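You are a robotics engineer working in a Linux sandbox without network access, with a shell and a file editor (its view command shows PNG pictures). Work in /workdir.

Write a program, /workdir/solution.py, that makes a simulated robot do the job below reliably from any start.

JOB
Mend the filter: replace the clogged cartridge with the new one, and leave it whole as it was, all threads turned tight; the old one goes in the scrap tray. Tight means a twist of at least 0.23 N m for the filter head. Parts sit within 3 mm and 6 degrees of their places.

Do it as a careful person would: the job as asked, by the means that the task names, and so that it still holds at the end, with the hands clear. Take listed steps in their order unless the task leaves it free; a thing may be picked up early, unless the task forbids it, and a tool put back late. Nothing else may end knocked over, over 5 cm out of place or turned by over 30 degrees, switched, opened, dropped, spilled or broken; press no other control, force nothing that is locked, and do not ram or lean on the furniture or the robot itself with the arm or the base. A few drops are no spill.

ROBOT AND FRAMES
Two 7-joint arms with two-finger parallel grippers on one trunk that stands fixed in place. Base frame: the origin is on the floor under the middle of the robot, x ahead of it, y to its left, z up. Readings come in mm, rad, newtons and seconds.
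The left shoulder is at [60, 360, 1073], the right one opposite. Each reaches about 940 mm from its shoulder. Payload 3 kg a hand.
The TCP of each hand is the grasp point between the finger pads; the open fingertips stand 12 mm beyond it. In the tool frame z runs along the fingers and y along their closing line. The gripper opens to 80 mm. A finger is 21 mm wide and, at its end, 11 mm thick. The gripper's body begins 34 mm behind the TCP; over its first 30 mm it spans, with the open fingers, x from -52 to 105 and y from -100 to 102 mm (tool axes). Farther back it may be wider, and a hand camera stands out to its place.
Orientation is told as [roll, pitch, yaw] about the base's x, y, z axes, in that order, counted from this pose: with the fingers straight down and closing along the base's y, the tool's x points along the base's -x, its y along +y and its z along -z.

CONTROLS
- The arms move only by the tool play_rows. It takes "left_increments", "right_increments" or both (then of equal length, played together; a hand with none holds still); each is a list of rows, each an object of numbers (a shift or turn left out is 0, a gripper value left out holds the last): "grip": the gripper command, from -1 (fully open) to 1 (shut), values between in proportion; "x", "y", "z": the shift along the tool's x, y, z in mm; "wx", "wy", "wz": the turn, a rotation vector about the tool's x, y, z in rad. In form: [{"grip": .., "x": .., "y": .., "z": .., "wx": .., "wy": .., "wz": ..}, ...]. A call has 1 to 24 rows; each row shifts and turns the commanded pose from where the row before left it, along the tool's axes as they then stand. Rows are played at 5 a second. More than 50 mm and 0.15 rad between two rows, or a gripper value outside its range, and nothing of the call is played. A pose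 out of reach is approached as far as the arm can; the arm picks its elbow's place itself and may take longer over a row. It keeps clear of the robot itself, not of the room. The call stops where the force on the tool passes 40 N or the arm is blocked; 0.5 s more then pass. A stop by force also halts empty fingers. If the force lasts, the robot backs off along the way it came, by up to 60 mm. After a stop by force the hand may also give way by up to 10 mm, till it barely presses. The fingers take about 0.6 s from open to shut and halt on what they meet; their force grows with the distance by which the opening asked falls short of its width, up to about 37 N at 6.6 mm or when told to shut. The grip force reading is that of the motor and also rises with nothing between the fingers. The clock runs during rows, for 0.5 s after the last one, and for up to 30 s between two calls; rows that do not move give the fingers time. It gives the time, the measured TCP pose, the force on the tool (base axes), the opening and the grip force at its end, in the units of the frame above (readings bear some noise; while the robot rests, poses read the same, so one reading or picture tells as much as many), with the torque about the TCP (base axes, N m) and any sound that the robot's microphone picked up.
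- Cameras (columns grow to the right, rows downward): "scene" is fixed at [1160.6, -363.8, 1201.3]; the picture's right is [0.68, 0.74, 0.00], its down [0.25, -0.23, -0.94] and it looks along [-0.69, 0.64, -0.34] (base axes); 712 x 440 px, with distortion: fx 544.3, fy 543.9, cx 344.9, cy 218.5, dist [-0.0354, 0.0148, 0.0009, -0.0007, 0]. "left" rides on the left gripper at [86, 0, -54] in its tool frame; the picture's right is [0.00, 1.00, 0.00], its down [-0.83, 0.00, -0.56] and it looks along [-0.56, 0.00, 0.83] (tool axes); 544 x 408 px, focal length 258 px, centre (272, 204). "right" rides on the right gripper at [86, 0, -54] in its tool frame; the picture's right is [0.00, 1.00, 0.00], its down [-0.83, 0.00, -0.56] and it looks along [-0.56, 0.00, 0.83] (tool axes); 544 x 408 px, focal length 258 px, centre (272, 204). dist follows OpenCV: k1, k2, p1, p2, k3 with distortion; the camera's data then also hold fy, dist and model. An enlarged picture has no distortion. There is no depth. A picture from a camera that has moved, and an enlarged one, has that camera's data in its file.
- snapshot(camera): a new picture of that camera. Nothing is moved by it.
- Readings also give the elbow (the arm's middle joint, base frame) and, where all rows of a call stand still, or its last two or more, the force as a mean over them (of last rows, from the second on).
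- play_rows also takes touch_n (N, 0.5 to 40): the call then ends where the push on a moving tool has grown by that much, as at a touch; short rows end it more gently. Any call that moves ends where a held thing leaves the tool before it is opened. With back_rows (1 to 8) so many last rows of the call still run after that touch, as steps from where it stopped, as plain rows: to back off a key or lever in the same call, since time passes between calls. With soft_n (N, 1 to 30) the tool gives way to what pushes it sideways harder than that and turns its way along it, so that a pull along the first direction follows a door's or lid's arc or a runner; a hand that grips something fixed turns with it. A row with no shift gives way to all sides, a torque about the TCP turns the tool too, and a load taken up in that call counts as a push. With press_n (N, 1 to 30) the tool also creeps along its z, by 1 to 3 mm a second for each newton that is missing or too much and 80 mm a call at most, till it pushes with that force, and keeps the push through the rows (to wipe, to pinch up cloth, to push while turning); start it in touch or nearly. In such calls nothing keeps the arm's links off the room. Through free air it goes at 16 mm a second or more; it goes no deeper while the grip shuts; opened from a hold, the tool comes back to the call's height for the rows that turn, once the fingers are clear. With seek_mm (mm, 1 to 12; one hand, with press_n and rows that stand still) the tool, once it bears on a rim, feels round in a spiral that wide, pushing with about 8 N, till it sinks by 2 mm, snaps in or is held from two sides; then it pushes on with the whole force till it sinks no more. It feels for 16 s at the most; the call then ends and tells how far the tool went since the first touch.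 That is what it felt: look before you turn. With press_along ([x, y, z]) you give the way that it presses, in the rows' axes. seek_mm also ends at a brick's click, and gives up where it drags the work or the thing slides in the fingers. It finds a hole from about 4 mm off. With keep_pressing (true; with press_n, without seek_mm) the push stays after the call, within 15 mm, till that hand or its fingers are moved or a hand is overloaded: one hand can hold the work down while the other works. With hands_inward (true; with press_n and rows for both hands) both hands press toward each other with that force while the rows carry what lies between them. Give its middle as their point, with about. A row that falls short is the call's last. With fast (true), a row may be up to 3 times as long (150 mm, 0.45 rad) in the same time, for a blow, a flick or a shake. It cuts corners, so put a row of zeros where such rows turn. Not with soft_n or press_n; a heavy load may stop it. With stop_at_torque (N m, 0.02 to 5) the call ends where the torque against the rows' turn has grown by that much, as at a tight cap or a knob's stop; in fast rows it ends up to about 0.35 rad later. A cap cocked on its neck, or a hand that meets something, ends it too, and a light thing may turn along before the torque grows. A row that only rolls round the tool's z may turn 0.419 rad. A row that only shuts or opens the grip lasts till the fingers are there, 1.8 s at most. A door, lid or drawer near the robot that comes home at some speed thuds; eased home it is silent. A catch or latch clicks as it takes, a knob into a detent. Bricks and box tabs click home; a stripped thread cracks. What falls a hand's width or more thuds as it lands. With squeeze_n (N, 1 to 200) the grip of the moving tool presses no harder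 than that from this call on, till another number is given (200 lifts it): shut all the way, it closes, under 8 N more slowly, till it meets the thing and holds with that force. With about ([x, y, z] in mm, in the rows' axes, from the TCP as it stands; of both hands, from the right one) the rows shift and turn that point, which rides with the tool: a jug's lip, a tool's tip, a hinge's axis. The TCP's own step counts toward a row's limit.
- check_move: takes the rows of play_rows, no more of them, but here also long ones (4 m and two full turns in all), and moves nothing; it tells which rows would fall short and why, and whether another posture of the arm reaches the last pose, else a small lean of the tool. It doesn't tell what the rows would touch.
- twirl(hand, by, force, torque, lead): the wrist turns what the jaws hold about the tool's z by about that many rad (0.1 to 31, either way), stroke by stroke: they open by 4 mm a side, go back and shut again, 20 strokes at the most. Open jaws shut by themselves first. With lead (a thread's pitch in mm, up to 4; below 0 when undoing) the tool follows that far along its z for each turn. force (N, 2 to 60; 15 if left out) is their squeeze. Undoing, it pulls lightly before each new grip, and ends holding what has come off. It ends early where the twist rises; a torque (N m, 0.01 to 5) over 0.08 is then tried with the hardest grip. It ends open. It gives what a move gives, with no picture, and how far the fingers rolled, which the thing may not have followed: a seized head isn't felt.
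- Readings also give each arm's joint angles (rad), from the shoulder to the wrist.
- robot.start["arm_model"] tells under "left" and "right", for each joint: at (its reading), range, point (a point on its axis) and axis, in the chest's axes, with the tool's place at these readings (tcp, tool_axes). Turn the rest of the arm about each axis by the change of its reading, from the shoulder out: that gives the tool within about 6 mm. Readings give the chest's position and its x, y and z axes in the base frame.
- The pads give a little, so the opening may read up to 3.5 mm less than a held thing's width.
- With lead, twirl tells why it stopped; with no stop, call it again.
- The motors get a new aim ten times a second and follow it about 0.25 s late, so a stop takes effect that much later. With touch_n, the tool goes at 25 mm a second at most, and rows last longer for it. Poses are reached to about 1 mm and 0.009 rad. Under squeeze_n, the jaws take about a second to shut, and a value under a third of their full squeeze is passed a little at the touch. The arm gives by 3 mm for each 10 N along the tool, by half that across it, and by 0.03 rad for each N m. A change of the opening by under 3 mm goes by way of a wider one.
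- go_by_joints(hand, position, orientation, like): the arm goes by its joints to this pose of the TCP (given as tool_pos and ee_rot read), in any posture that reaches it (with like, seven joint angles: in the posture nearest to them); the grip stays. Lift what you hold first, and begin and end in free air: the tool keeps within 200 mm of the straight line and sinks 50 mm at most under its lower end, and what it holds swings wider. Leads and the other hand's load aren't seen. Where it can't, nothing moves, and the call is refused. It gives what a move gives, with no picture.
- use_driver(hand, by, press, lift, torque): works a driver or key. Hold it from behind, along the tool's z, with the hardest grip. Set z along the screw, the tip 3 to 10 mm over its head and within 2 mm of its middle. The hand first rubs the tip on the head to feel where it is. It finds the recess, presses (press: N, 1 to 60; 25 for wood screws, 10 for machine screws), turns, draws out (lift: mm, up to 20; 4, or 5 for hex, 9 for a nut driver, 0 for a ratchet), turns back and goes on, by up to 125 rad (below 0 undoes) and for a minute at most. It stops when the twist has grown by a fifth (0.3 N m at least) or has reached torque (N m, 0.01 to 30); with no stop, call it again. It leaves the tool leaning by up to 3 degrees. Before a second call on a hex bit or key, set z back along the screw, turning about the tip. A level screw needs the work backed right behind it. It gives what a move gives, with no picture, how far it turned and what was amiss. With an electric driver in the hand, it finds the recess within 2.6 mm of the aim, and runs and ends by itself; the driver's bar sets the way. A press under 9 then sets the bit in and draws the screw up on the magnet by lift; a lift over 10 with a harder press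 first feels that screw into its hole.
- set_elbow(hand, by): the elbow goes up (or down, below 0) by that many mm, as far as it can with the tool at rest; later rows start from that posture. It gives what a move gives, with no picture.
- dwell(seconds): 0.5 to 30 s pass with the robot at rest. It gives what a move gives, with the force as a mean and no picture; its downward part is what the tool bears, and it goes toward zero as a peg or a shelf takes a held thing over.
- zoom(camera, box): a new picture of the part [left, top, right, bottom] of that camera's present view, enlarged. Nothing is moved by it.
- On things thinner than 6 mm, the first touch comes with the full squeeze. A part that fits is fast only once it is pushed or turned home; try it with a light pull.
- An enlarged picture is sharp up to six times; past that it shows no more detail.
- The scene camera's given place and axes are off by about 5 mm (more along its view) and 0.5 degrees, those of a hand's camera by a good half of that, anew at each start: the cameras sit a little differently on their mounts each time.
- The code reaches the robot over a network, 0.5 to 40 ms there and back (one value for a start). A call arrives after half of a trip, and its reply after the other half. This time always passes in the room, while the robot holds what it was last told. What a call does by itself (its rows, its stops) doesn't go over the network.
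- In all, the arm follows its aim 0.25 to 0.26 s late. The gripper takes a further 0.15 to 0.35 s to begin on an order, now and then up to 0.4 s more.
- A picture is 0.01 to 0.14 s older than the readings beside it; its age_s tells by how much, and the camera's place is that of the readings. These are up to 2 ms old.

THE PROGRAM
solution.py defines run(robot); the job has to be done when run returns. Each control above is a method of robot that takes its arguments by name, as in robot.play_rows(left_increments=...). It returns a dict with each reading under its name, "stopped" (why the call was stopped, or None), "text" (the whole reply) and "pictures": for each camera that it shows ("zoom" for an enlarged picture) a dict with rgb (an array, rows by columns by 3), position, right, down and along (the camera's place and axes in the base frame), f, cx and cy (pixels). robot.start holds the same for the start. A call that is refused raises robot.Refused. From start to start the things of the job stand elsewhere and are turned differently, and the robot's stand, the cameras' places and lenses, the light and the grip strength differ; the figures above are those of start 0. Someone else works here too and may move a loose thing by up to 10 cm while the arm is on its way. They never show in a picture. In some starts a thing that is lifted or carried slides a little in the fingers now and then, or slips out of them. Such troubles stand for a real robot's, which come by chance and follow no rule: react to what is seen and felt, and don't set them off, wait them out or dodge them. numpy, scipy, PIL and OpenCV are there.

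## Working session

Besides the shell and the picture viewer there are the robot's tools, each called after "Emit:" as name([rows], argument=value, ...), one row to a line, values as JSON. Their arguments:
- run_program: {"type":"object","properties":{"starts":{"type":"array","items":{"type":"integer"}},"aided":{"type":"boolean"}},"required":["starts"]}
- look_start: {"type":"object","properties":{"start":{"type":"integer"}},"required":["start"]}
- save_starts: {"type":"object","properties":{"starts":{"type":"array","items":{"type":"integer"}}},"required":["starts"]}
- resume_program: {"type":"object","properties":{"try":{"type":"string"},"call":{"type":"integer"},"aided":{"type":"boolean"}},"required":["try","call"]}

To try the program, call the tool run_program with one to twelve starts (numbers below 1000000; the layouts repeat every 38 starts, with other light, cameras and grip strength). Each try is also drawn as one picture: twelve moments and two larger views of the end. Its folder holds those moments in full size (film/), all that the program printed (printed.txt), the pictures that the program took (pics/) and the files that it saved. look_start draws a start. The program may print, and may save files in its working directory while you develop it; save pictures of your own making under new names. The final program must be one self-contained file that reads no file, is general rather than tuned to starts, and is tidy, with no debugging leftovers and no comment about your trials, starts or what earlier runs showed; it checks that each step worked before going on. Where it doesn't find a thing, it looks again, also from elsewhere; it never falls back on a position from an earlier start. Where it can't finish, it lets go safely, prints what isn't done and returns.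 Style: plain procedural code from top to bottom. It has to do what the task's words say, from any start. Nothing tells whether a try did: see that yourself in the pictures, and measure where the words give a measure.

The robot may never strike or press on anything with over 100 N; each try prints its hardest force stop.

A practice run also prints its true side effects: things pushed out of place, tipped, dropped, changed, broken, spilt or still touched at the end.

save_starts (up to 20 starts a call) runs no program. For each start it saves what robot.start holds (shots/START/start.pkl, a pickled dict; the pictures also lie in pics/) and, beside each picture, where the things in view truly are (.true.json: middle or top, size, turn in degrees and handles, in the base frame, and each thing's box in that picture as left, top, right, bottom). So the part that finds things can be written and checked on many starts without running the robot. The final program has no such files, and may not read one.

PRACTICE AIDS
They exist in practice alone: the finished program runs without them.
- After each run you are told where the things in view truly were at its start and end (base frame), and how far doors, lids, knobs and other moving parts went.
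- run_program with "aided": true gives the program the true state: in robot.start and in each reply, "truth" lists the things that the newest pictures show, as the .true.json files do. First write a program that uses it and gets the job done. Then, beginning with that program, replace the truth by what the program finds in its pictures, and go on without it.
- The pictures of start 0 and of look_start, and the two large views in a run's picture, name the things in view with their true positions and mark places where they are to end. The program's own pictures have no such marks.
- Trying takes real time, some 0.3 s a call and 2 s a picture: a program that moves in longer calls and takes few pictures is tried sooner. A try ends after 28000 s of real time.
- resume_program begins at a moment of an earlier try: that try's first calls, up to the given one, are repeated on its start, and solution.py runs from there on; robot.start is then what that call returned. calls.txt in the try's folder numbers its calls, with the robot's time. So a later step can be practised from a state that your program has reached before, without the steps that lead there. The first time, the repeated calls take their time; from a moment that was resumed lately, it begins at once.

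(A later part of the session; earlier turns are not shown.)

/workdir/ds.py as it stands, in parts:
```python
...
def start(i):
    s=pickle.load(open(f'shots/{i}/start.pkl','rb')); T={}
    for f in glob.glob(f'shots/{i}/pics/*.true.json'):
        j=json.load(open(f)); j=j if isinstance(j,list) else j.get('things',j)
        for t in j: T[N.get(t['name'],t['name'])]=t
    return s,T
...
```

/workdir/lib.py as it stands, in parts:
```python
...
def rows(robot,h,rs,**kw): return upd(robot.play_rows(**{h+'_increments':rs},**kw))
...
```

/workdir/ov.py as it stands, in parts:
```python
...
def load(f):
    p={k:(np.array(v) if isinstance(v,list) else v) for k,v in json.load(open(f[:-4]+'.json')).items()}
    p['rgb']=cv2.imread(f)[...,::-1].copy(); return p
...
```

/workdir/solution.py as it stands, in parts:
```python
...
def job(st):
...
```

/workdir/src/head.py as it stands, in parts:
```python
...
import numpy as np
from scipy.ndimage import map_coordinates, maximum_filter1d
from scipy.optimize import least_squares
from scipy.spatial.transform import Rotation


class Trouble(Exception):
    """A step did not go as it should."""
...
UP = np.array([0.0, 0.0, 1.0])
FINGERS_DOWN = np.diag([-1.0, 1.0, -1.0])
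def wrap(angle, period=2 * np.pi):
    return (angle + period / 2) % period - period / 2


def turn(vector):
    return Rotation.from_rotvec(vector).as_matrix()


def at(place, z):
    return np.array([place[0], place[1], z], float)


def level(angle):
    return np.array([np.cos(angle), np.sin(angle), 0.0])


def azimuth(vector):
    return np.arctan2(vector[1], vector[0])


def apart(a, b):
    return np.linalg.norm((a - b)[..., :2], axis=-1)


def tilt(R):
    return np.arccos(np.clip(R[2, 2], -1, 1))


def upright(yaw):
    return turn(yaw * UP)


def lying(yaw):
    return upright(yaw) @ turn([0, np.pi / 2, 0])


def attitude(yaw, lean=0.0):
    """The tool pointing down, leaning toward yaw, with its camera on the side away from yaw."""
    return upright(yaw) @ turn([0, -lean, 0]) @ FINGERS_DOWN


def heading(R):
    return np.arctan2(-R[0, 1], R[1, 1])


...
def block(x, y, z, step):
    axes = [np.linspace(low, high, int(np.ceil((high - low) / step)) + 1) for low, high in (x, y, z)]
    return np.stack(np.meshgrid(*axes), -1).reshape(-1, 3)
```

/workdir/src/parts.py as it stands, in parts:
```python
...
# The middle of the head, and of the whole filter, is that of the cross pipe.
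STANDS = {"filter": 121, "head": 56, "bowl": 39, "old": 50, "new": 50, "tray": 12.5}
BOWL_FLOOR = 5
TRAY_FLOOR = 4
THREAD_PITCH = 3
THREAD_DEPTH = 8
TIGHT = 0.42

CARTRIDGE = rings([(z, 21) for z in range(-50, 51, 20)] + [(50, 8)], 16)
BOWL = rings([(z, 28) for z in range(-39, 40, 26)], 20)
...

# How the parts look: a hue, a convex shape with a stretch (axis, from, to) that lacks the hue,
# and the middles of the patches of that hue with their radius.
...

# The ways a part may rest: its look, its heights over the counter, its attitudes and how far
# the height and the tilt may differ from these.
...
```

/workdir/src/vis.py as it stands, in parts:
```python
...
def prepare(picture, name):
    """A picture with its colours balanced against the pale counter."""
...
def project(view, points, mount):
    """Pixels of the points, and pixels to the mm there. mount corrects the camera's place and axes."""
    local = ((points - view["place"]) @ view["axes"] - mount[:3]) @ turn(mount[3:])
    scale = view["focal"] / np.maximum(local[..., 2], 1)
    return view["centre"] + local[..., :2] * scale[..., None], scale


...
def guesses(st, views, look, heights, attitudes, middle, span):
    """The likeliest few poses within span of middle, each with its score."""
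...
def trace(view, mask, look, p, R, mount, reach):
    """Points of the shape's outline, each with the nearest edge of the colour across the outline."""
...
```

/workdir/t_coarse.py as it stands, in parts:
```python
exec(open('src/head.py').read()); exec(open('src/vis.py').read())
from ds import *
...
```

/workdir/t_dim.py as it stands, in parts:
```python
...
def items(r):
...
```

```bash
cd /workdir && cat ds.py vl.py t_held.py tr.py show.sh sheet.py mont.py; ls runs; cat shots/0/pics/*scene.true.json | head -120
```

```text
import pickle,glob,json,numpy as np,cv2
N={'filter bowl':'bowl','filter head':'head','clogged cartridge':'old','new cartridge':'new','scrap tray':'tray'}
def logs(pat='runs/01[123]_*'):
    for d in sorted(glob.glob(pat)):
        L=pickle.load(open(d+'/log.pkl','rb'))
        for r in L: r['T']={N[t['name']]:t for t in r['truth'] if t['name'] in N}
        yield d,L
def start(i):
    s=pickle.load(open(f'shots/{i}/start.pkl','rb')); T={}
    for f in glob.glob(f'shots/{i}/pics/*.true.json'):
        j=json.load(open(f)); j=j if isinstance(j,list) else j.get('things',j)
        for t in j: T[N.get(t['name'],t['name'])]=t
    return s,T
def proj(pic,P):
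    d=np.atleast_2d(P)-pic['position']
    return np.stack([pic['cx']+pic['f']*(d@pic['right'])/(d@pic['along']),pic['cy']+pic['f']*(d@pic['down'])/(d@pic['along'])],1)
for f in ('head','parts','vis'): exec(open(f'/workdir/src/{f}.py').read())
from ds import *
MM=pickle.load(open('/workdir/v/mounts.pkl','rb'))
def overlay(rgb,v,k,p,R,m,size=260):
    P,o,e,q=trace(v,cv2.GaussianBlur(colour_mask(v,k),(0,0),.8),k,p,R,m,1.2)
    u,s=project(v,p+LOOKS[k]['shape']@R.T,m); c=(u.min(0)+u.max(0))/2; h=np.ptp(u,axis=0).max()*.7; z=size/2/h
    im=cv2.warpAffine(rgb[:,:,::-1].copy(),np.array([[z,0,size/2-z*c[0]],[0,z,size/2-z*c[1]]]),(size,size),flags=cv2.INTER_CUBIC)
    cv2.polylines(im,[np.int32(cv2.convexHull(np.float32((u-c)*z+size/2))*16)],True,(255,0,255),1,cv2.LINE_AA,4)
    for x in (e-c)*z+size/2: cv2.circle(im,tuple(map(int,x+.5)),1,(255,255,0),-1)
    cv2.putText(im,f'{k} {q:.2f}',(3,14),0,.5,(0,255,255),1); return im
def sheet(A,out='/workdir/v/a.png',cols=6):
    A=A+[A[0]*0]*(-len(A)%cols); cv2.imwrite(out,np.vstack([np.hstack(A[i:i+cols]) for i in range(0,len(A),cols)]))
exec(open('vl.py').read())
S={}; ims={}
for d,L in logs():
    st=dict(mount={h:MM.get((d,h)) for h in('left','right')})
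    for r in L:
        if st['mount'][r['hand']] is None: continue
        T=r['T']; w=r['tag'].split(); jobs=[]
        if w[-1]=='arrived' and r['opening']>10:
            k={'filter':'head'}.get(w[0],w[0]); t=T[k]; c=np.array(t['centre'])+(22*UP if k=='head' else 0)
            p0=r['p']-(2.5 if k=='head' else 40)*UP
            jobs.append(('held '+w[0],'pipe' if k=='head' else k,p0,upright(heading(r['R'])),[3,3,4,.1,.1,.05],c,t['tilt']))
            if w[0] in('new','head') and r['p'][2]>940 and 'bowl' in T: c=np.array(T['bowl']['centre']); jobs.append(('bowl under '+w[0],'bowl',c+[3,-3,0],np.eye(3),[8,8,.3,.002,.002,.002],c,0))
            if w[0]=='old': c=np.array(T['tray']['centre'])+[0,0,.5]; jobs.append(('tray under','tray',c+[5,-5,0],upright(np.radians(T['tray']['yaw'])),[8,8,.3,.002,.002,.2],c,0))
        if r['tag'] in('bowl view','new view','old view','pipe view') and 'bowl' in T and apart(r['p'],np.array(T['bowl']['centre']))<20: c=np.array(T['bowl']['centre']); jobs.append(('bowl in '+r['tag'],'bowl',c+[3,-3,0],np.eye(3),[8,8,.3,.002,.002,.002],c,0))
        if not jobs: continue
        v=prepare(r['full'],r['hand'])
        for name,k,p0,R0,sl,c,tl in jobs:
            p,R,q=fit(st,[v],k,p0,R0,sl); e=p-c
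            S.setdefault(name,[]).append((apart(p,c),abs(e[2]),abs(np.degrees(tilt(R))-tl),q))
            if len(ims.setdefault(name,[]))<2 and np.random.rand()<.3: ims[name].append(overlay(r['full']['rgb'],v,k,p,R,st['mount'][r['hand']]))
for k,v in S.items(): print(k,len(v),np.percentile(v,[0,50,90,100],axis=0).T.round(2).tolist())
sheet([i for v in ims.values() for i in v])
import pickle,sys,numpy as np
N={'filter bowl':'bowl','filter head':'head','clogged cartridge':'old','new cartridge':'new','scrap tray':'tray'}
for d in sys.argv[1:]:
    L=pickle.load(open(d+'/log.pkl','rb')); last={}; print('==',d); held=None
    for i,r in enumerate(L):
        T={N[t['name']]:t for t in r['truth'] if t['name'] in N}
        w=r['tag'].split()
        if w[-1] in('held','lifted','arrived','off'):
            k={'pipe':'head','filter':'head'}.get(w[0],w[0])
            if k in T:
                rel=r['R'].T@(np.array(T[k]['centre'])-r['p'])
                if w[-1]=='held' : held=rel
                elif np.linalg.norm(rel-held)>2.2 or T[k]['tilt']>1: print(i,r['tag'],'slide',np.round(rel-held,1),'tilt',T[k]['tilt'],'open',r['opening'])
            else: print(i,r['tag'],'not in view',r['opening'])
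            moving={k,'bowl','new','old'} if w[0]=='filter' else {k}
        else: moving=set()
        for k,t in T.items():
            c=np.array(t['centre'])
            if k in last and k not in moving and np.linalg.norm((c-last[k])[:2])>3.5: print(i,r['tag'],'moved',k,last[k],c,t['tilt'])
            last[k]=c
#!/bin/bash
grep -v -e 'new keys' -e '   screw' -e 'force on the tool changed by as much' "$1/out.txt" | sed -e 's/\.0,/,/g' -e 's/\.0\]/]/g' -e 's/\.0 / /g' -e 's/rot=\[[^,]*, [^,]*, /rot=[/' -e 's/ q7=.*//' | cut -c1-${2:-200}
import pickle,sys,glob,cv2,numpy as np
# sheet.py out tag kind nth cols width runs...
out,tag,kind,nth,cols,w=sys.argv[1:7]; cols=int(cols); w=int(w); ims=[]
for d in sys.argv[7:]:
    L=[r for r in pickle.load(open(d+'/log.pkl','rb')) if r['tag']==tag and kind in r]
    for n in nth.split(','):
        if int(n)<len(L):
            im=L[int(n)][kind]['rgb']; ims.append(cv2.resize(im,(w,w*3//4),interpolation=cv2.INTER_AREA)); sh=im.shape
while len(ims)%cols: ims.append(ims[0]*0)
cv2.imwrite(out,np.vstack([np.hstack(ims[i:i+cols]) for i in range(0,len(ims),cols)])[:,:,::-1]); print(sh)
import sys,cv2,numpy as np,os
out=sys.argv[1]; cols=int(sys.argv[2]); w=int(sys.argv[3]); fs=sys.argv[4:]
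ims=[]
for f in fs:
    a=cv2.imread(f); a=cv2.resize(a,(w,int(a.shape[0]*w/a.shape[1])),interpolation=cv2.INTER_AREA if w<a.shape[1] else cv2.INTER_CUBIC)
    p=f.split('/'); cv2.putText(a,(p[1] if len(p)>2 else '')+' '+p[-1][:-4],(3,14),0,0.45,(0,0,255),1); ims.append(a)
h=max(a.shape[0] for a in ims)
ims=[np.pad(a,((0,h-a.shape[0]),(0,0),(0,0))) for a in ims]
while len(ims)%cols: ims.append(ims[0]*0)
cv2.imwrite(out,np.vstack([np.hstack(ims[i:i+cols]) for i in range(0,len(ims),cols)]))
003_start0
004_start0
005_start0
006_start3
007_start3
008_start3
009_start3
010_start2
011_start3
012_start4
012_start5
012_start6
012_start7
012_start8
012_start9
013_start10
013_start12
013_start13
013_start14
013_start15
013_start16
013_start17
013_start18
013_start19
013_start20
{"time_s": 0.0, "things": [{"name": "filter bowl", "centre": [656.0, 282.0, 819.0], "size": [56.0, 56.0, 78.0], "yaw": -55.0, "tilt": 0, "foot_top_z": [780.0, 858.0], "box": [408, 256, 444, 297]}, {"name": "new cartridge", "centre": [811.0, 323.0, 830.0], "size": [42.0, 42.0, 100.0], "yaw": -14.0, "tilt": 0, "foot_top_z": [780.0, 880.0], "box": [507, 250, 543, 322]}, {"name": "filter head", "centre": [656.0, 282.0, 879.0], "size": [68.0, 58.0, 68.0], "yaw": -55.0, "tilt": 0, "foot_top_z": [845.0, 913.0], "box": [409, 209, 446, 261]}, {"name": "tray", "top": [710.0, -15.0, 784.0], "size": [134.0, 94.0], "yaw": 0.0}, {"name": "scrap tray", "centre": [710.0, -15.0, 792.0], "size": [140.0, 100.0, 25.0], "yaw": 0.0, "tilt": 0, "foot_top_z": [780.0, 805.0], "box": [245, 328, 372, 421]}]}
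```

View /workdir/start0/pics/000_scene.png

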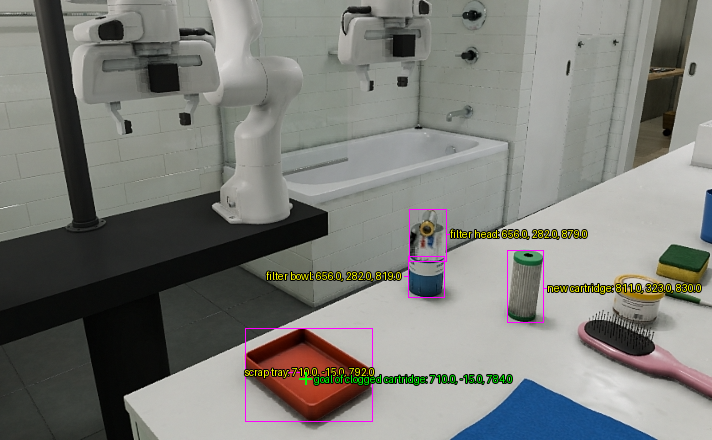

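```bash
cd /workdir && cat runs/013_start17/out.txt | cut -c1-230 | head -120; ls runs/013_start17; cat kin.py
```

```text
edge 533 phase 636.0
station (np.float64(-78.4), 'left', array([583.,  60.,   0.]), np.float64(34.76234100101111), np.float64(590.2998603454914))
   new keys {"right joints allow a turn about the tool's z of": [3.142, -4.712]}
edge view bowl [636.0, 136.0, 819.0] y-112.0 t0 | new [767.0, 183.0, 830.0] y35.0 t0 | head [636.0, 136.0, 879.0] y-112.0 t0 tcp [ 624.7   61.3 1058.4]
pipe view bowl [636.0, 136.0, 819.0] y-112.0 t0 | new [767.0, 183.0, 830.0] y35.0 t0 | head [636.0, 136.0, 879.0] y-112.0 t0 tcp [635.8 135.5 971.4]
pipe view bowl [636.0, 136.0, 819.0] y-112.0 t0 | new [767.0, 183.0, 830.0] y35.0 t0 | head [636.0, 136.0, 879.0] y-112.0 t0 tcp [636.6 135.8 970.9]
pipe view bowl [636.0, 136.0, 819.0] y-112.0 t0 | new [767.0, 183.0, 830.0] y35.0 t0 | head [636.0, 136.0, 879.0] y-112.0 t0 tcp [635.7 135.9 966. ]
   !! 38.4 stopped in row 5 (left hand): the force on the tool changed by as much as was asked; the commanded pose now lies on the row's line, as far along as the tool got []
   new keys {'stopped in row 5 (left hand)': "the force on the tool changed by as much as was asked; the commanded pose now lies on the row's line, as far along as the tool got"}
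top t=38.4 l p=[635.6, 136.0, 903.4] rot=[-0.002, -0.007, 1.187] F=[0.3, 0.0, 0.9] M=[0.0, -0.01, 0.01] w=39.6 q7=1.473
pipe t=39.5 l p=[635.7, 135.9, 903.7] rot=[0.0, -0.005, 1.187] F=[0.07, 0.04, 0.68] M=[0.01, 0.07, 0.0] w=24.0 q7=1.471
pipe held bowl [636.0, 136.0, 819.0] y-112.0 t0 | new [767.0, 183.0, 830.0] y35.0 t0 | head [636.0, 136.0, 879.0] y-112.0 t0 tcp [635.7 135.9 903.7]
   far off left [636. 136. 921.] [636. 134. 925.] [0.607, 0.394, -0.248, 1.946, 0.122, 0.812, 1.48]
filter lifted bowl [635.0, 131.0, 819.0] y-112.0 t0 | new [767.0, 183.0, 830.0] y35.0 t0 | head [635.0, 131.0, 879.0] y-112.0 t0 tcp [636.4 134.5 924.7]
FAILED Trouble('lost filter')
calls.txt
film
film.png
log.pkl
out.txt
pics
printed.txt
solution.py
from lib import *
import pickle
def rodr(a,t):
    K=np.array([[0,-a[2],a[1]],[a[2],0,-a[0]],[-a[1],a[0],0]])
    return np.eye(3)+np.sin(t)*K+(1-np.cos(t))*K@K
def fk(M,q,chest=np.array([0,0,1073.])):
    R=np.eye(3); t=chest.copy(); P=[];A=[]
    for i in range(7):
        a=np.array(M['axis'][i]); a=a/np.linalg.norm(a); p=np.array(M['point'][i])
        P.append(R@p+t); A.append(R@a)
        Q=rodr(a,q[i]-M['at'][i]); t=t+R@(p-Q@p); R=R@Q
    return R@np.array(M['tcp'])+t, R@np.array(M['tool_axes']).T, np.array(P), np.array(A)
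def ik(M,p,R,q,it=60,margin=0.05):
    lo,hi=np.array(M['range']).T; lo=lo+margin; hi=hi-margin; lo[3]=0.5; q=np.clip(np.array(q,float),lo,hi)
    for k in range(it):
        x,Rx_,P,A=fk(M,q)
        e=np.r_[(p-x)/300,Rot.from_matrix(R@Rx_.T).as_rotvec()]
        if np.linalg.norm(e)<2e-3: return q
        J=np.vstack([np.cross(A,x-P).T/300,A.T])
        dq=J.T@np.linalg.solve(J@J.T+0.003*np.eye(6),e)
        sat=((q<=lo)&(dq<0))|((q>=hi)&(dq>0))
        if sat.any():
            J[:,sat]=0; dq=J.T@np.linalg.solve(J@J.T+0.003*np.eye(6),e)
        q=np.clip(q+dq*min(1,0.5/np.abs(dq).max()),lo,hi)
def side(psi,t):
    z=np.array([np.cos(psi)*np.cos(t),np.sin(psi)*np.cos(t),-np.sin(t)]); y=np.array([-np.sin(psi),np.cos(psi),0])
    return np.stack([np.cross(y,z),y,z],1)
if __name__=='__main__':
    d=pickle.load(open('shots/0/start.pkl','rb'))
    rng=np.random.default_rng(0); np.set_printoptions(precision=2,suppress=True,linewidth=200)
    for h in ['left','right']:
      M=d['arm_model'][h]; lo,hi=np.array(M['range']).T; sg=1 if h=='left' else -1
      for x in [540,740]:
        for y in [-100*sg,100*sg]:
          for psi in [0,-0.4*sg]:
            sol=[q for q in (ik(M,np.array([x,y,820.]),side(psi,0.12),rng.uniform(lo,hi)) for _ in range(40)) if q is not None]
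            sol.sort(key=lambda q:-np.minimum(q-lo,hi-q).min())
            print(h,x,y,psi,len(sol))
            seen=set()
            for q in sol:
                key=(q[1]>0,q[5]>0.2,q[6]>0,q[4]>0)
                if key in seen or q[1]<0: continue
                seen.add(key); P=fk(M,q)[2]
                print('    ',q,'margin %.2f'%np.minimum(q-lo,hi-q).min(),'elbow',P[3].round(),'wrist',P[5].round())
```

```bash
cd /workdir && grep -E "screw|tighten|seek|total|^hold|^pull|^down" runs/013_start13/out.txt | sed -e 's/rot=\[[^,]*, [^,]*, /rot=[/' | cut -c1-190 | head -60; cat runs/013_start13/printed.txt | tail -5; head -5 runs/013_start13/calls.txt | cut -c1-250; wc -l runs/013_start13/calls.txt; python3 -c "
import pickle; s=pickle.load(open('shots/0/start.pkl','rb')); print(list(s)); print({k:(type(v).__name__) for k,v in s['pictures']['scene'].items()})"
```

```text
down t=39.9 r p=[683.7, -69.3, 903.5] rot=[1.567] F=[0.5, -1.0, -3.4] M=[0.03, -0.05, 0.0] w=24.2 q7=-1.07
hold t=65.3 l p=[681.0, -69.3, 824.2] rot=[0.028] F=[0.02, 0.12, -0.01] M=[0.02, 0.02, -0.01] w=54.6 q7=-3.466 [1.068, 0.955, -0.396, 1.63, -2.063, 0.831, -3.466] [233.0, 111.7, 1191.7]
pull t=84.4 r p=[684.3, -68.5, 906.8] rot=[2.789] F=[-0.2, -2.11, -8.86] M=[-0.06, -0.07, 0.0] w=24.2 q7=-2.185
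pull t=104.3 r p=[683.8, -68.9, 908.5] rot=[2.793] F=[1.95, -1.68, -10.25] M=[-0.14, -0.12, -0.01] w=24.1 q7=-2.168
pull t=124.8 r p=[684.1, -69.7, 909.6] rot=[2.784] F=[1.85, 1.07, -9.24] M=[-0.02, -0.15, 0.02] w=24.0 q7=-2.135
pull t=144.6 r p=[684.6, -69.3, 911.5] rot=[2.789] F=[-1.06, -0.98, -10.89] M=[-0.05, -0.04, -0.06] w=23.7 q7=-2.122
pull t=166.7 r p=[684.0, -68.8, 912.1] rot=[2.787] F=[0.84, -0.49, -9.79] M=[0.0, -0.06, 0.08] w=24.0 q7=-2.105
pull t=188.1 r p=[684.4, -69.5, 914.8] rot=[2.789] F=[0.58, 0.16, -11.13] M=[-0.05, 0.04, -0.01] w=23.8 q7=-2.1
pull t=210.3 r p=[682.9, -69.5, 920.1] rot=[2.783] F=[0.22, -0.08, -1.1] M=[0.0, -0.02, -0.01] w=24.0 q7=-2.091
down t=222.8 r p=[713.8, -169.9, 839.4] rot=[2.567] F=[1.5, -0.2, 0.0] M=[0.02, 0.01, 0.01] w=24.0 q7=-2.011
down t=269.6 r p=[831.6, -115.3, 874.6] rot=[0.309] F=[-0.1, -0.4, -0.7] M=[0.0, -0.01, 0.01] w=41.0 q7=0.169
down t=309.1 l p=[683.3, -69.6, 874.7] rot=[-0.604] F=[-0.6, -0.1, -0.4] M=[0.0, -0.01, 0.0] w=41.1 q7=0.105
hold t=332.1 l p=[680.9, -69.3, 824.3] rot=[-0.003] F=[-0.01, 0.14, -0.16] M=[0.0, -0.02, 0.0] w=54.6 q7=-3.463 [1.07, 0.953, -0.398, 1.632, -2.073, 0.827, -3.463] [233.3, 111.3, 1195.0]
down t=357.7 r p=[685.8, -69.8, 915.1] rot=[1.574] F=[0.1, -0.5, -0.9] M=[0.02, 0.03, -0.01] w=24.1 q7=-0.74
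seek t=374.9 r p=[686.9, -69.3, 911.1] rot=[1.583] F=[-0.92, -0.59, 4.58] M=[0.14, 0.22, -0.02] w=24.0 q7=-0.766 ['the right tool went since the first touch: [1.8, 0.5, -2.7]']
   screw t=378.7 r p=[687.0, -69.5, 910.6] rot=[-0.342] F=[-5.99, 1.66, 2.54] M=[0.01, 0.17, 0.04] w=24.0 q7=0.998 [0.05, 0.22, 0.0]
total 110 910.6
   screw t=395.6 r p=[685.3, -68.4, 910.4] rot=[-0.22] F=[-5.23, -0.91, 4.22] M=[-0.2, 0.11, 0.03] w=24.1 q7=0.85 [0.07, 0.18, -0.03]
   screw t=396.8 r p=[685.6, -68.3, 910.4] rot=[-0.354] F=[-5.74, -0.25, 3.78] M=[-0.2, 0.08, 0.01] w=24.1 q7=0.972 [0.12, 0.18, -0.01]
total 290 910.4
   screw t=414.9 r p=[685.4, -68.6, 909.1] rot=[-0.215] F=[-4.54, -1.26, 3.13] M=[-0.24, 0.14, 0.01] w=23.9 q7=0.799 [0.14, 0.09, 0.04]
   screw t=416.0 r p=[685.4, -68.4, 909.0] rot=[-0.356] F=[-4.85, -1.06, 3.91] M=[-0.22, 0.07, 0.04] w=23.9 q7=0.93 [0.07, 0.08, -0.08]
total 470 909.0
   screw t=435.7 r p=[685.9, -69.2, 908.4] rot=[-0.215] F=[-4.86, -0.88, 3.48] M=[-0.22, 0.05, 0.05] w=24.1 q7=0.768 [0.08, 0.18, -0.02]
   screw t=436.9 r p=[685.9, -68.9, 908.3] rot=[-0.354] F=[-5.14, -0.3, 3.42] M=[-0.17, 0.11, 0.02] w=24.1 q7=0.897 [0.06, 0.11, -0.02]
total 650 908.3
   screw t=453.7 r p=[686.0, -69.1, 907.0] rot=[-0.223] F=[-2.97, -0.01, 3.33] M=[-0.09, 0.06, 0.02] w=23.6 q7=0.747 [0.08, 0.09, -0.02]
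   screw t=454.9 r p=[686.0, -68.9, 906.9] rot=[-0.36] F=[-4.1, -1.21, 4.22] M=[-0.22, 0.09, 0.0] w=23.6 q7=0.874 [0.05, 0.01, -0.02]
total 831 906.9
   screw t=473.6 r p=[686.0, -68.9, 906.0] rot=[-0.218] F=[-5.19, -1.39, 3.78] M=[-0.16, 0.14, 0.02] w=23.8 q7=0.717 [0.06, 0.12, -0.08]
   screw t=474.8 r p=[685.9, -68.4, 905.8] rot=[-0.358] F=[-4.54, -1.32, 4.14] M=[-0.15, 0.03, 0.03] w=23.8 q7=0.85 [0.0, 0.15, -0.05]
total 1011 905.8
   screw t=488.6 r p=[686.5, -70.3, 905.2] rot=[2.356] F=[-1.84, -1.29, 4.2] M=[-0.17, 0.07, 0.08] w=24.2 q7=-1.688 [0.06, -0.13, -0.07]
total 1035 905.2
   tighten 1037.6 0.08 -0.09 905.1
   tighten 1040.8 0.01 -0.01 905.1
   tighten 1043.4 -0.03 -0.06 905.1
   tighten 1046.5 0.07 -0.08 905.1
   tighten 1049.2 0.05 -0.05 905.1
   tighten 1052.1 0.01 -0.06 905.0
   tighten 1054.9 0.12 -0.14 905.0
   tighten 1057.5 0.14 -0.07 904.9
   tighten 1060.3 0.14 -0.18 905.0
   tighten 1062.9 0.23 -0.18 905.0
   tighten 1066.1 0.28 -0.28 905.0
   tighten 1068.5 0.3 -0.3 904.9
   tighten 1071.5 0.34 -0.35 904.9
   tighten 1074.3 0.4 -0.31 904.9
   tighten 1077.0 0.39 -0.37 904.8
   tighten 1080.0 0.41 -0.37 904.8
   tighten 1082.6 0.55 -0.52 904.8
   tighten 1084.9 0.71 -0.65 904.8
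down t=562.3 r p=[691.6, -80.3, 903.7] rot=[1.105] F=[-0.3, -0.4, -3.7] M=[0.0, 0.0, 0.02] w=23.8 q7=-0.555
1 2.6 s play_rows
2 4.5 s play_rows
3 7.7 s play_rows
4 7.7 s snapshot
5 10.3 s play_rows
341 runs/013_start13/calls.txt
['stopped', 'text', 'clock', 'left_tool_pos', 'left_ee_rot', 'left_force', 'left_moment', 'left_opening', 'left_finger_force', 'left_joint angles', 'left_elbow', 'right_tool_pos', 'right_ee_rot', 'right_force', 'right_moment', 'right_opening', 'right_finger_force', 'right_joint angles', 'right_elbow', 'chest position', 'chest axes', 'pictures', 'arm_model']
{'position': 'ndarray', 'right': 'ndarray', 'down': 'ndarray', 'along': 'ndarray', 'f': 'float', 'cx': 'float', 'cy': 'float', 'fy': 'float', 'dist': 'ndarray', 'model': 'str', 'age_s': 'float', 'rgb': 'ndarray'}
```

```bash
cd /workdir && python3 - <<'EOF'
import re
s=open('src/head.py').read()
s=s.replace("from scipy.optimize import least_squares\n","from scipy.optimize import least_squares\nfrom scipy.spatial.distance import cdist\n")
s=s.replace("from scipy.ndimage import map_coordinates, maximum_filter1d","from scipy.ndimage import binary_erosion, map_coordinates, maximum_filter1d")
open('src/head.py','w').write(s)
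s=open('src/parts.py').read()
a=s.index("CARTRIDGE = rings"); b=s.index("# How the parts look")
s=s[:a]+'''# The room that a part takes, as balls (x, y, z, radius).
CARTRIDGE = [(0, 0, z, 21) for z in (-29, 0, 29)]
HEAD = [(0, 0, -27, 29), (-22, 0, 0, 12), (0, 0, 0, 12), (22, 0, 0, 12)]
BALLS = {"filter": HEAD + [(0, 0, -60, 28), (0, 0, -93, 28)], "head": HEAD,
         "bowl": [(0, 0, -11, 28), (0, 0, 11, 28)], "old": CARTRIDGE, "new": CARTRIDGE,
         "tray": [(x, y, 0, 12.5) for x in np.linspace(-58, 58, 7) for y in np.linspace(-38, 38, 4)]}

'''+s[b:]
a=s.index("# The ways a part may rest")
s=s[:a]+'''# The ways a part may rest: its look, its heights over the counter, its attitudes, how far the
# height and the tilt may differ from these, and the share of the outline that must be seen.
HALF_TURN = np.arange(12) * np.pi / 12
ANY_YAW = [upright(yaw) for yaw in HALF_TURN]
ON_ITS_SIDE = [lying(yaw) for yaw in HALF_TURN]
RESTS = {
    "filter": [("pipe", [121], ANY_YAW, 0.5, 0.005, 0.55)],
    "head": [("pipe", [56, 131], ANY_YAW, 2, 0.02, 0.55)],
    "bowl": [("bowl", [39], [upright(0)], 0.3, 0.002, 0.28)],
    "old": [("old cap", [50, 55], [upright(0)], 1.5, 0.01, 0.6), ("old", [23], ON_ITS_SIDE, 4, 0.15, 0.6)],
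    "new": [("new cap", [50, 55], [upright(0)], 1.5, 0.01, 0.6), ("new", [23], ON_ITS_SIDE, 4, 0.15, 0.5)],
    "tray": [("tray", [12.5], ANY_YAW, 0.5, 0.002, 0.45)],
}


'''
open('src/parts.py','w').write(s)
EOF
cat > src/motion.py <<'EOF'


# ---------------------------------------------------------------- moving

SIDE = {"left": 1, "right": -1}
OTHER = {"left": "right", "right": "left"}
REACH = 706
WRIST_RANGE = 2.5
TRAVEL_HEIGHT = 195
STILL = [{}] * 2


def pose(st, hand):
    angles = Rotation.from_euler("xyz", st["now"][hand + "_ee_rot"])
    return np.array(st["now"][hand + "_tool_pos"], float), angles.as_matrix() @ FINGERS_DOWN


def shoulder(st, hand):
    start = st["robot"].start
    return np.add(start["arm_model"][hand]["point"][0], start["chest position"])


def easy_yaw(st, hand, p):
    """The yaw at p that leaves the last joint in the middle of its range."""
    return azimuth(p - shoulder(st, hand)) - 0.78 * SIDE[hand]


def wrist_turn(st, hand, p, R):
    return wrap(heading(R) - easy_yaw(st, hand, p))


def stretch(st, hand, p, R):
    """How far the arm must reach from its shoulder to its wrist."""
    line = p - 207 * R[:, 2] - shoulder(st, hand)
    along = line @ R[:, 2]
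    return np.hypot(along, np.linalg.norm(line - along * R[:, 2]) - 88)


def path(st, hand, start, corners, R, step, angle=0.14):
    """Poses from start by the corners, turning to R the way that the wrist allows."""
    corners = np.array([start[0], *corners])
    lengths = np.cumsum(np.r_[0, np.linalg.norm(np.diff(corners, axis=0), axis=1) + 1e-6])
    swing = (wrap(easy_yaw(st, hand, corners[-1]) - easy_yaw(st, hand, corners[0]))
             + wrist_turn(st, hand, corners[-1], R) - wrist_turn(st, hand, *start))
    rest = Rotation.from_matrix(start[1].T @ upright(-swing) @ R).as_rotvec()
    count = int(max(lengths[-1] / step, (abs(swing) + np.linalg.norm(rest)) / angle)) + 1
    return [(np.array([np.interp(share * lengths[-1], lengths, axis) for axis in corners.T]),
             upright(share * swing) @ start[1] @ turn(share * rest)) for share in np.linspace(0, 1, count + 1)]


def rows_along(poses):
    steps = [(*R.T @ (q - p), *Rotation.from_matrix(R.T @ Q).as_rotvec()) for (p, R), (q, Q) in zip(poses, poses[1:])]
    return [dict(zip(("x", "y", "z", "wx", "wy", "wz"), map(float, step))) for step in steps]


def in_hand(st):
    """The poses of the parts that are held."""
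    p, R = pose(st, st["out"])
    return {name: (p + R @ q, R @ Q) for name, (q, Q) in st["held"].items()}


def play(st, hand, rows, **options):
    """Play the rows. True if the touch or the twist that the options ask for ended them."""
    for first in range(0, len(rows), 24):
        st["now"] = st["robot"].play_rows(**{hand + "_increments": rows[first:first + 24]}, **options)
        if st["held"]:
            st["things"].update(in_hand(st))
            if st["now"][st["out"] + "_opening"] < st["width"] - 8:
                st["held"] = {}
                raise Trouble("a part slipped out of the fingers")
        if st["now"]["stopped"] and not options:
            raise Trouble(st["now"]["stopped"])
        if st["now"]["stopped"]:
            return True
    return False


def move(st, hand, p, R, step=40, **options):
    return play(st, hand, rows_along(path(st, hand, pose(st, hand), [p], R, step)) + STILL, **options)


def settle(st, hand, p, R, step=15):
    """Move until the tool is right at the pose."""
    for _ in range(4):
        move(st, hand, p, R, step)
        if np.linalg.norm(pose(st, hand)[0] - p) < 0.7:
            return
    if np.linalg.norm(pose(st, hand)[0] - p) > 3:
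        raise Trouble("the hand doesn't get where it should be")


def rise(st, hand, by, step=15):
    p, R = pose(st, hand)
    move(st, hand, p + by * UP, R, step)


def jaws(st, hand, opening):
    play(st, hand, [{"grip": float(np.clip(1 - opening / 40, -1, 1))}])


def fly(st, hand, p, R):
    """Take the empty hand to this pose, high over everything."""
    here, axes = pose(st, hand)
    high = st["counter"] + TRAVEL_HEIGHT
    if here[2] < high - 15:
        move(st, hand, at(here, high), axes)
    move(st, hand, at(p, max(high, p[2])), R)
    if p[2] < high - 1 and move(st, hand, p, R, 5, touch_n=8):
        raise Trouble("the hand met something on its way down")


def park(st):
    """Bring both hands clear of the counter."""
    if st["out"]:
        fly(st, st["out"], np.array([400, 360 * SIDE[st["out"]], st["counter"] + 340]), attitude(0))
        st["out"] = None
    if st["holder"]:
        st["now"] = st["robot"].go_by_joints(
            hand=st["holder"], position=[400, 360 * SIDE[st["holder"]], st["counter"] + 340],
            orientation=[0, 0, 0], like=[0, -0.7, 0, 2.55, 0, 1.3, 0])
        st["holder"] = None


def use(st, hand):
    """Leave the counter to this hand alone."""
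    if st["holder"] or st["out"] != hand:
        park(st)
    st["out"] = hand
EOF
cat > src/find.py <<'EOF'


# ---------------------------------------------------------------- finding things

def picture(st, camera):
    return prepare(st["robot"].snapshot(camera=camera)["pictures"][camera], camera)


def look_from(st, hand, p, height, swing):
    """A picture from above p, or from as near there as the arm reaches."""
    p, R = at(p, st["counter"] + height), attitude(easy_yaw(st, hand, p) + swing * SIDE[hand])
    while stretch(st, hand, p, R) > REACH - 8:
        p -= 5 * level(azimuth(p - shoulder(st, hand)))
    use(st, hand)
    fly(st, hand, p, R)
    return picture(st, hand)


def nearest_hand(st, p, hands):
    return min(hands, key=lambda hand: apart(p, shoulder(st, hand)))


def sighting(st, view, name, span=0):
    """The part's pose in this view, where it was last seen or else within span of there; or None."""
    last_p, last_R = st["things"][name]
    found = []
    for look, heights, attitudes, slack, lean, enough in RESTS[name]:
        heights = st["counter"] + np.array(heights)
        starts = [(p, R) for _, p, R in guesses(st, [view], look, heights, attitudes, last_p, span)[:4]] if span else []
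        if not span and abs(tilt(attitudes[0]) - tilt(last_R)) < 0.5:
            starts = [(at(last_p, heights[abs(heights - last_p[2]).argmin()]),
                       min(attitudes, key=lambda R: Rotation.from_matrix(R.T @ last_R).magnitude())
                       if tilt(last_R) > 0.5 else upright(azimuth(last_R[:, 0])))]
        for p, R in starts:
            p, R, share = fit(st, [view], look, p, R, [10, 10, slack, lean, lean, 0.2])
            found.append((share - enough, p, R))
    merit, p, R = max(found, key=lambda entry: entry[0], default=(-1, None, None))
    if merit < (0.05 if span else 0):
        return None
    spin = azimuth((R.T @ last_R)[:, 0])
    return p, R @ upright(spin if name in ("bowl", "old", "new") else np.pi * round(spin / np.pi))


def locate(st, view, name, span=130):
    """Bring the part's pose up to date from this view. True if it was found."""
    found = sighting(st, view, name) or sighting(st, view, name, span)
    if found:
        st["things"][name] = found
    return bool(found)


def in_sight(st):
    """The parts that are neither held nor hidden under the head."""
    hidden = ["bowl", *contents(st, "bowl")] if capped(st) else []
    return [name for name in st["things"] if name not in hidden and name not in st["held"]]


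def notice_moves(st, views, names):
    """Check that these parts are still where they were, and follow any that has been moved."""
    for name in names:
        if not any(sighting(st, view, name) for view in views):
            for view in views:
                found = sighting(st, view, name, 130)
                if found and apart(found[0], st["things"][name][0]) > 15:
                    st["things"][name] = found
                    break


def find(st, name):
    """Look at the part from above; if it isn't there, look from other sides and all along the counter."""
    last = st["things"][name][0]
    looks = [(last, 195, 0.78, 130), (last, 260, -0.8, 200), (last, 300, 2.3, 300)]
    looks += [(np.array([st["edge"] + 30, y, 0]), 350, 0.78, 550) for y in (0, -300, 300)]
    for place, height, swing, span in looks:
        view = look_from(st, nearest_hand(st, place, st["calibrated"]), place, height, swing)
        if locate(st, view, name, span):
            return view
    raise Trouble(f"the {TITLES[name]} is nowhere to be seen")


def first_sight(st):
    """Roughly where the counter's top and the three things are."""
    views = [prepare(shot, camera) for camera, shot in st["robot"].start["pictures"].items()]
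    for y in (250, 50, -150, None):
        middle, span = np.array([750, 0, 0]), 500
        trays = guesses(st, views, "tray", np.arange(600, 1000, 15), ANY_YAW[::3], middle, span)
        counter = trays[0][1][2] - STANDS["tray"] if trays else 0
        bowls = guesses(st, views, "bowl", counter + np.arange(9, 70, 10), [upright(0)], middle, span)
        news = guesses(st, views, "new", counter + np.arange(20, 81, 10), [upright(0)], middle, span)
        if trays and bowls and news:
            st["counter"] = np.median([counter, bowls[0][1][2] - STANDS["bowl"], news[0][1][2] - STANDS["new"]])
            for name, found in (("tray", trays), ("filter", bowls), ("new", news)):
                st["things"][name] = at(found[0][1], st["counter"] + STANDS[name]), found[0][2]
            return
        if y is not None:
            hand = "left" if y > 100 else "right"
            move(st, hand, np.array([480, y + 150 * SIDE[hand], 1200]), attitude(0))
            views += [picture(st, hand), picture(st, "scene")]
    raise Trouble("the filter, the new cartridge and the scrap tray can't all be seen")


def feel_counter(st, hand):
    """Touch the top of the filter's pipe with shut fingers, to learn the counter's height."""
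    p = st["things"]["filter"][0] + 24 * UP
    yaw = azimuth(p - shoulder(st, hand))
    lean = next((lean for lean in np.arange(0, 0.8, 0.1) if stretch(st, hand, p, attitude(yaw, lean)) < REACH), 0.8)
    fly(st, hand, p + 50 * UP, attitude(yaw, lean))
    jaws(st, hand, 0)
    touched = move(st, hand, p - 20 * UP, attitude(yaw, lean), 2, touch_n=4)
    top = pose(st, hand)[0][2] - 12 - 5 * lean
    rise(st, hand, 50)
    jaws(st, hand, 80)
    if not touched:
        raise Trouble("the filter isn't felt where it was seen")
    st["counter"] = top - 12 - STANDS["filter"]


def calibrate(st, hand):
    """Look at the filter's pipe from three sides, to learn how this hand's camera sits."""
    for _ in range(5):
        st["mount"][hand] = np.zeros(6)
        middle = st["things"]["filter"][0]
        views = [look_from(st, hand, middle, TRAVEL_HEIGHT, swing) for swing in (2.1, 0, -2.1)]
        found = guesses(st, views, "pipe", middle[2] + np.arange(-30, 31, 6), ANY_YAW, middle, 140)
        if not found:
            break
        p, R, share = fit(st, views, "pipe", *found[0][1:], [10, 10, 10, 0.005, 0.005, 0.2], calibrate=True)
        yaw = azimuth(st["things"]["filter"][1][:, 0])
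        st["things"]["filter"] = p, upright(yaw + wrap(azimuth(R[:, 0]) - yaw, np.pi))
        if share < 0.58 or apart(p, middle) > 40:
            continue
        if not st["calibrated"]:
            st["counter"] = p[2] - STANDS["filter"]
            feel_counter(st, hand)
        p, R, share = fit(st, views, "pipe", at(p, st["counter"] + STANDS["filter"]), st["things"]["filter"][1],
                          [10, 10, 0.2, 0.005, 0.005, 0.2], calibrate=True)
        if share > 0.58:
            st["things"]["filter"] = p, R
            st["calibrated"].append(hand)
            return views
    raise Trouble("the filter's head can't be made out")


def counter_colour(st, view, points):
    """Saturation and brightness at these points of the counter; not a number outside the picture."""
    pixels, _ = project(view, points, st["mount"][view["name"]])
    return [map_coordinates(view["hsv"][..., k], pixels.T[::-1], order=1, cval=np.nan) for k in (1, 2)]


def front_edge(st, view, p):
    """Where the pale counter begins, seen from above it near p."""
    xs = np.arange(p[0] - 330, p[0] + 40)
    points = np.array([(x, p[1] + y, st["counter"]) for y in range(-120, 121, 15) for x in xs])
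    value = counter_colour(st, view, points)[1].reshape(-1, len(xs))
    sharp, broad = (np.median(np.nan_to_num(np.roll(value, -k, 1) - np.roll(value, k, 1))[:, 12:-12], 0) for k in (2, 12))
    if (sharp + broad).max() < 0.3:
        raise Trouble("the counter's edge can't be made out")
    return xs[12:-12][(sharp + broad).argmax()]


def bare_places(st, views):
    """Places on the counter with nothing round them but parts of the job."""
    xs, ys = st["edge"] + np.arange(10, 450, 10), np.arange(-600, 601, 10)
    cells = np.array([(x, y, st["counter"]) for x in xs for y in ys])
    colours = [counter_colour(st, view, cells) for view in views]
    bare = np.any([(saturation < 0.2) & (value > 0.55) for saturation, value in colours], 0)
    parts = obstacles(st, [])[1:]
    bare |= (cdist(cells[:, :2], parts[:, :2]) - parts[:, 3]).min(1) < 25
    return cells[binary_erosion(bare.reshape(len(xs), -1), np.ones((7, 7)), border_value=1).ravel()]


def survey(st):
    """Learn the counter and where everything stands on it."""
    if not st["calibrated"]:
        first_sight(st)
        for hand in SIDE:
            st["out"] = hand
            park(st)
        st["views"] = calibrate(st, nearest_hand(st, st["things"]["filter"][0], SIDE))
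    hand, place = st["calibrated"][0], st["things"]["filter"][0] - [25, 0, 0]
    for _ in range(2):
        st["views"].append(look_from(st, hand, place, 280, -0.8))
        st["edge"] = front_edge(st, st["views"][-1], place)
        place = np.array([st["edge"] + 50, np.clip(place[1], -80, 80), 0])
    st["views"] += [find(st, "new"), find(st, "tray")]
    park(st)
    scene = picture(st, "scene")
    fit(st, [scene], "tray", *st["things"]["tray"], np.full(6, 1e-3), calibrate=True)
    st["bare"] = bare_places(st, st["views"] + [scene])
EOF
cat > src/plan.py <<'EOF'


# ---------------------------------------------------------------- planning

def hand_balls(opening):
    """The gripper, its camera and the wrist as points in the tool's frame."""
    half = opening / 2
    boxes = [((-10.5, 10.5), (half, half + 11), (-7, 12)), ((-10.5, 10.5), (half, half + 26), (-34, -12)),
             ((-25, 25), (0, 102), (-60, -34)), ((-32, 32), (0, 102), (-85, -60)), ((-52, -30), (0, 16), (-80, -46)),
             ((73, 110), (0, 13), (-80, -46)), ((30, 80), (0, 0), (-95, -66)), ((-50, 50), (0, 95), (-130, -105))]
    points = np.vstack([block(*box, 26) for box in boxes])
    return np.pad(np.vstack([points, points * [1, -1, 1]]), ((0, 0), (0, 1)))


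HAND = {opening: hand_balls(opening) for opening in (40, 62, 80)}
HOLD = attitude(0, np.pi / 2 - 0.14)
EVERY_YAW = np.arange(16) * np.pi / 8
LEANS = (0, 0.25, 0.5, 0.79, -0.25, -0.5, -0.79)


def placed(balls, p, R):
    balls = np.asarray(balls, float)
    return np.c_[p + balls[:, :3] @ R.T, balls[:, 3]]


def obstacles(st, skip):
    """The counter, as one huge ball, and all parts but these."""
    counter = [[st["edge"] + 1e6, 0, st["counter"] - 1e6, 1e6]]
    return np.vstack([counter] + [placed(BALLS[name], *st["things"][name]) for name in st["things"] if name not in skip])


def gaps(moving, fixed):
    """How far each moving ball is beside each fixed one, and how far above it."""
    radii = moving[:, 3:] + fixed[:, 3]
    return cdist(moving[:, :2], fixed[:, :2]) - radii, moving[:, 2:3] - fixed[:, 2] - radii


def room(moving, fixed):
    return np.maximum(*gaps(moving, fixed)).min()


def standing(st, name):
    return tilt(st["things"][name][1]) < 0.35


def contents(st, name):
    """The cartridges that stand in this part."""
    things = st["things"]
    return [other for other in ("old", "new") if name == "bowl" and other in things
            and standing(st, other) and apart(things[other][0], things["bowl"][0]) < 12]


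def capped(st):
    """Whether the head sits on the bowl, not screwed tight."""
    return "head" in st["things"] and "head" not in st["held"] and st["things"]["head"][0][2] > st["counter"] + 110


def binned(st):
    (p, R), cartridge = st["things"]["tray"], placed(CARTRIDGE, *st["things"]["old"])
    return (abs((cartridge[:, :3] - p) @ R) < [52, 32, 80]).all()


def strain(st, hand, p, R, opening, fixed):
    """What speaks against this pose of the tool; infinite where it can't be taken."""
    wrist, lean = wrist_turn(st, hand, p, R), np.pi - tilt(R)
    if abs(wrist) > WRIST_RANGE or lean > 1.2 or abs(R[2, 1]) > 0.3:
        return np.inf
    far = max(stretch(st, hand, p + z * UP, R) for z in (0, 70))
    gap = room(placed(HAND[opening], p, R), fixed) if far < REACH else 0
    if gap < 3:
        return np.inf
    outward = R[:, 2] @ level(azimuth(p - shoulder(st, hand)))
    return (3 * max(0, 16 - gap) + 25 * lean - 10 * outward + 0.3 * max(0, far - 675)
            + 2 * abs(wrist - 0.78 * SIDE[hand]) + 15 * max(0, abs(wrist) - 2))


def ways_to_take(name, R):
    """The ways to take a part with these axes, in its own frame.

    Each is a cost, the tool's place and axes, the opening to come with and the width then held.
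    """
    if name in ("filter", "head"):
        yaws = azimuth(R[:, 0]) + np.arange(4) * np.pi / 2
        ways = [(0, 2.3, yaw, 40, 24) for yaw in yaws[::2]] + [(25, 2, yaw, 80, 68) for yaw in yaws[1::2]]
    elif name == "bowl":
        ways = [(0, 36, yaw, 80, 53) for yaw in EVERY_YAW]
    else:
        yaws = EVERY_YAW if tilt(R) < 0.35 else azimuth(R[:, 2]) + np.array([0, np.pi])
        ways = [(0, 39, yaw, 62, 41.5) for yaw in yaws]
    return [(cost, z * UP, R.T @ attitude(yaw, lean), opening, width)
            for cost, z, yaw, opening, width in ways for lean in (LEANS[:1] if name == "bowl" else LEANS)]


def best_goal(st, hand, tool, part, opening, goals, fixed):
    """The cheapest goal for a part that the tool holds so: its cost and the tool's pose there."""
    options = []
    for cost, p, R in goals:
        spin = R @ part[1].T
        q, Q = p + spin @ (tool[0] - part[0]), spin @ tool[1]
        cost += strain(st, hand, q, Q, opening, fixed) + 0.02 * apart(q, tool[0]) + 3 * (3 - np.trace(spin)) ** 0.5
        options.append((cost, q, Q))
    return min(options, key=lambda option: option[0], default=(np.inf, None, None))


def reachable(st, hand, poses):
    """Ask the arm whether it can come down to each of these poses in turn."""
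    course, high = [pose(st, hand)], st["counter"] + 150
    for p, R in poses:
        course += path(st, hand, course[-1], [at(p, max(high, p[2]))], R, 1000, 1.0)[1:] + [(p, R)]
    return "every row is in reach" in st["robot"].check_move(**{hand + "_increments": rows_along(course)})["text"]


def choose_way(st, name, goals, base):
    """The hand and the way to take the part that suit both where it is and one of the goals; or None."""
    p, R = st["things"][name]
    load = [name, *contents(st, name)]
    here = obstacles(st, load + (["bowl"] if name in contents(st, "bowl") else []))
    there = obstacles(st, load + base)
    options = []
    for hand in st["calibrated"]:
        for cost, q, Q, opening, width in ways_to_take(name, R):
            tool = p + R @ q, R @ Q
            cost += strain(st, hand, *tool, opening, here) + 5 * (hand != st["out"])
            if cost < np.inf:
                more, *end = best_goal(st, hand, tool, (p, R), opening, goals, there)
                options.append((cost + more, hand, (q, Q, opening, width), [tool, end]))
    for cost, hand, way, poses in sorted(options, key=lambda option: option[0])[:8]:
        if cost < np.inf:
            use(st, hand)
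            if reachable(st, hand, poses):
                return way
    return None


def route(st, p, R):
    """Poses that carry the held part low over the counter, round or over the rest, to above this pose."""
    hand, start = st["out"], pose(st, st["out"])
    moving = np.vstack([HAND[st["opening"]]] + [placed(BALLS[name], *st["held"][name]) for name in st["held"]])
    fixed = obstacles(st, st["held"])
    detours = st["bare"][(st["bare"][:, 0] > st["edge"] + 45) & (st["bare"][:, 0] < st["edge"] + 260)][::17]
    detours = detours[apart(detours, start[0]) + apart(detours, p) < apart(start[0], p) + 120]
    options = []
    for corners in [[p]] + [[at(detour, p[2]), p] for detour in detours]:
        poses = path(st, hand, (at(start[0], p[2]), start[1]), corners, R, 14)
        places = np.array([q for q, _ in poses])
        unknown = cdist(places[:, :2], st["bare"][:, :2]).min(1) > 25
        heights = []
        for (q, Q), doubt in zip(poses, unknown):
            beside, above = gaps(placed(moving, q, Q), fixed)
            above[:, 0] -= 2 + 50 * doubt
            heights.append(q[2] + (15 - above[beside < 14]).max())
        heights = maximum_filter1d(heights, 3)
        poses = [(at(q, z), Q) for (q, Q), z in zip(poses, heights)]
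        cost = np.sum(10 + 0.3 * (heights - p[2]) + np.maximum(0, st["edge"] + 60 - places[:, 0]))
        options.append((cost + sum(5 * max(0, stretch(st, hand, *tool) - REACH) for tool in poses), poses))
    return min(options, key=lambda option: option[0])[1]


def turners(st, p):
    """The hands that can turn the head at p while the other holds the bowl, each with a cost."""
    if not 39 < p[0] - st["edge"] < 55:
        return []
    fixed = obstacles(st, ["filter", "head", "bowl"] + (contents(st, "bowl") if "bowl" in st["things"] else []))[1:]
    gap = min(room(placed(HAND[80], at(p, st["counter"] + 44), HOLD), fixed),
              room(placed(BALLS["filter"], at(p, st["counter"] + STANDS["filter"]), upright(0)), fixed))
    far = {hand: stretch(st, hand, at(p, st["counter"] + 180), attitude(0)) for hand in SIDE}
    return sorted((3 * max(0, 30 - gap) + 2 * max(0, max(far.values()) - 680) + 0.1 * abs(p[1] - 20 * SIDE[hand]), hand)
                  for hand in SIDE if gap > 4 and far[hand] < REACH + 4 and -205 < p[1] * SIDE[hand] < 105)


# Goals for a part are lists of a cost, a place and axes.

def at_the_edge(st, name):
    places = [np.array([st["edge"] + 47, y, st["counter"] + STANDS[name]]) for y in range(-190, 191, 10)]
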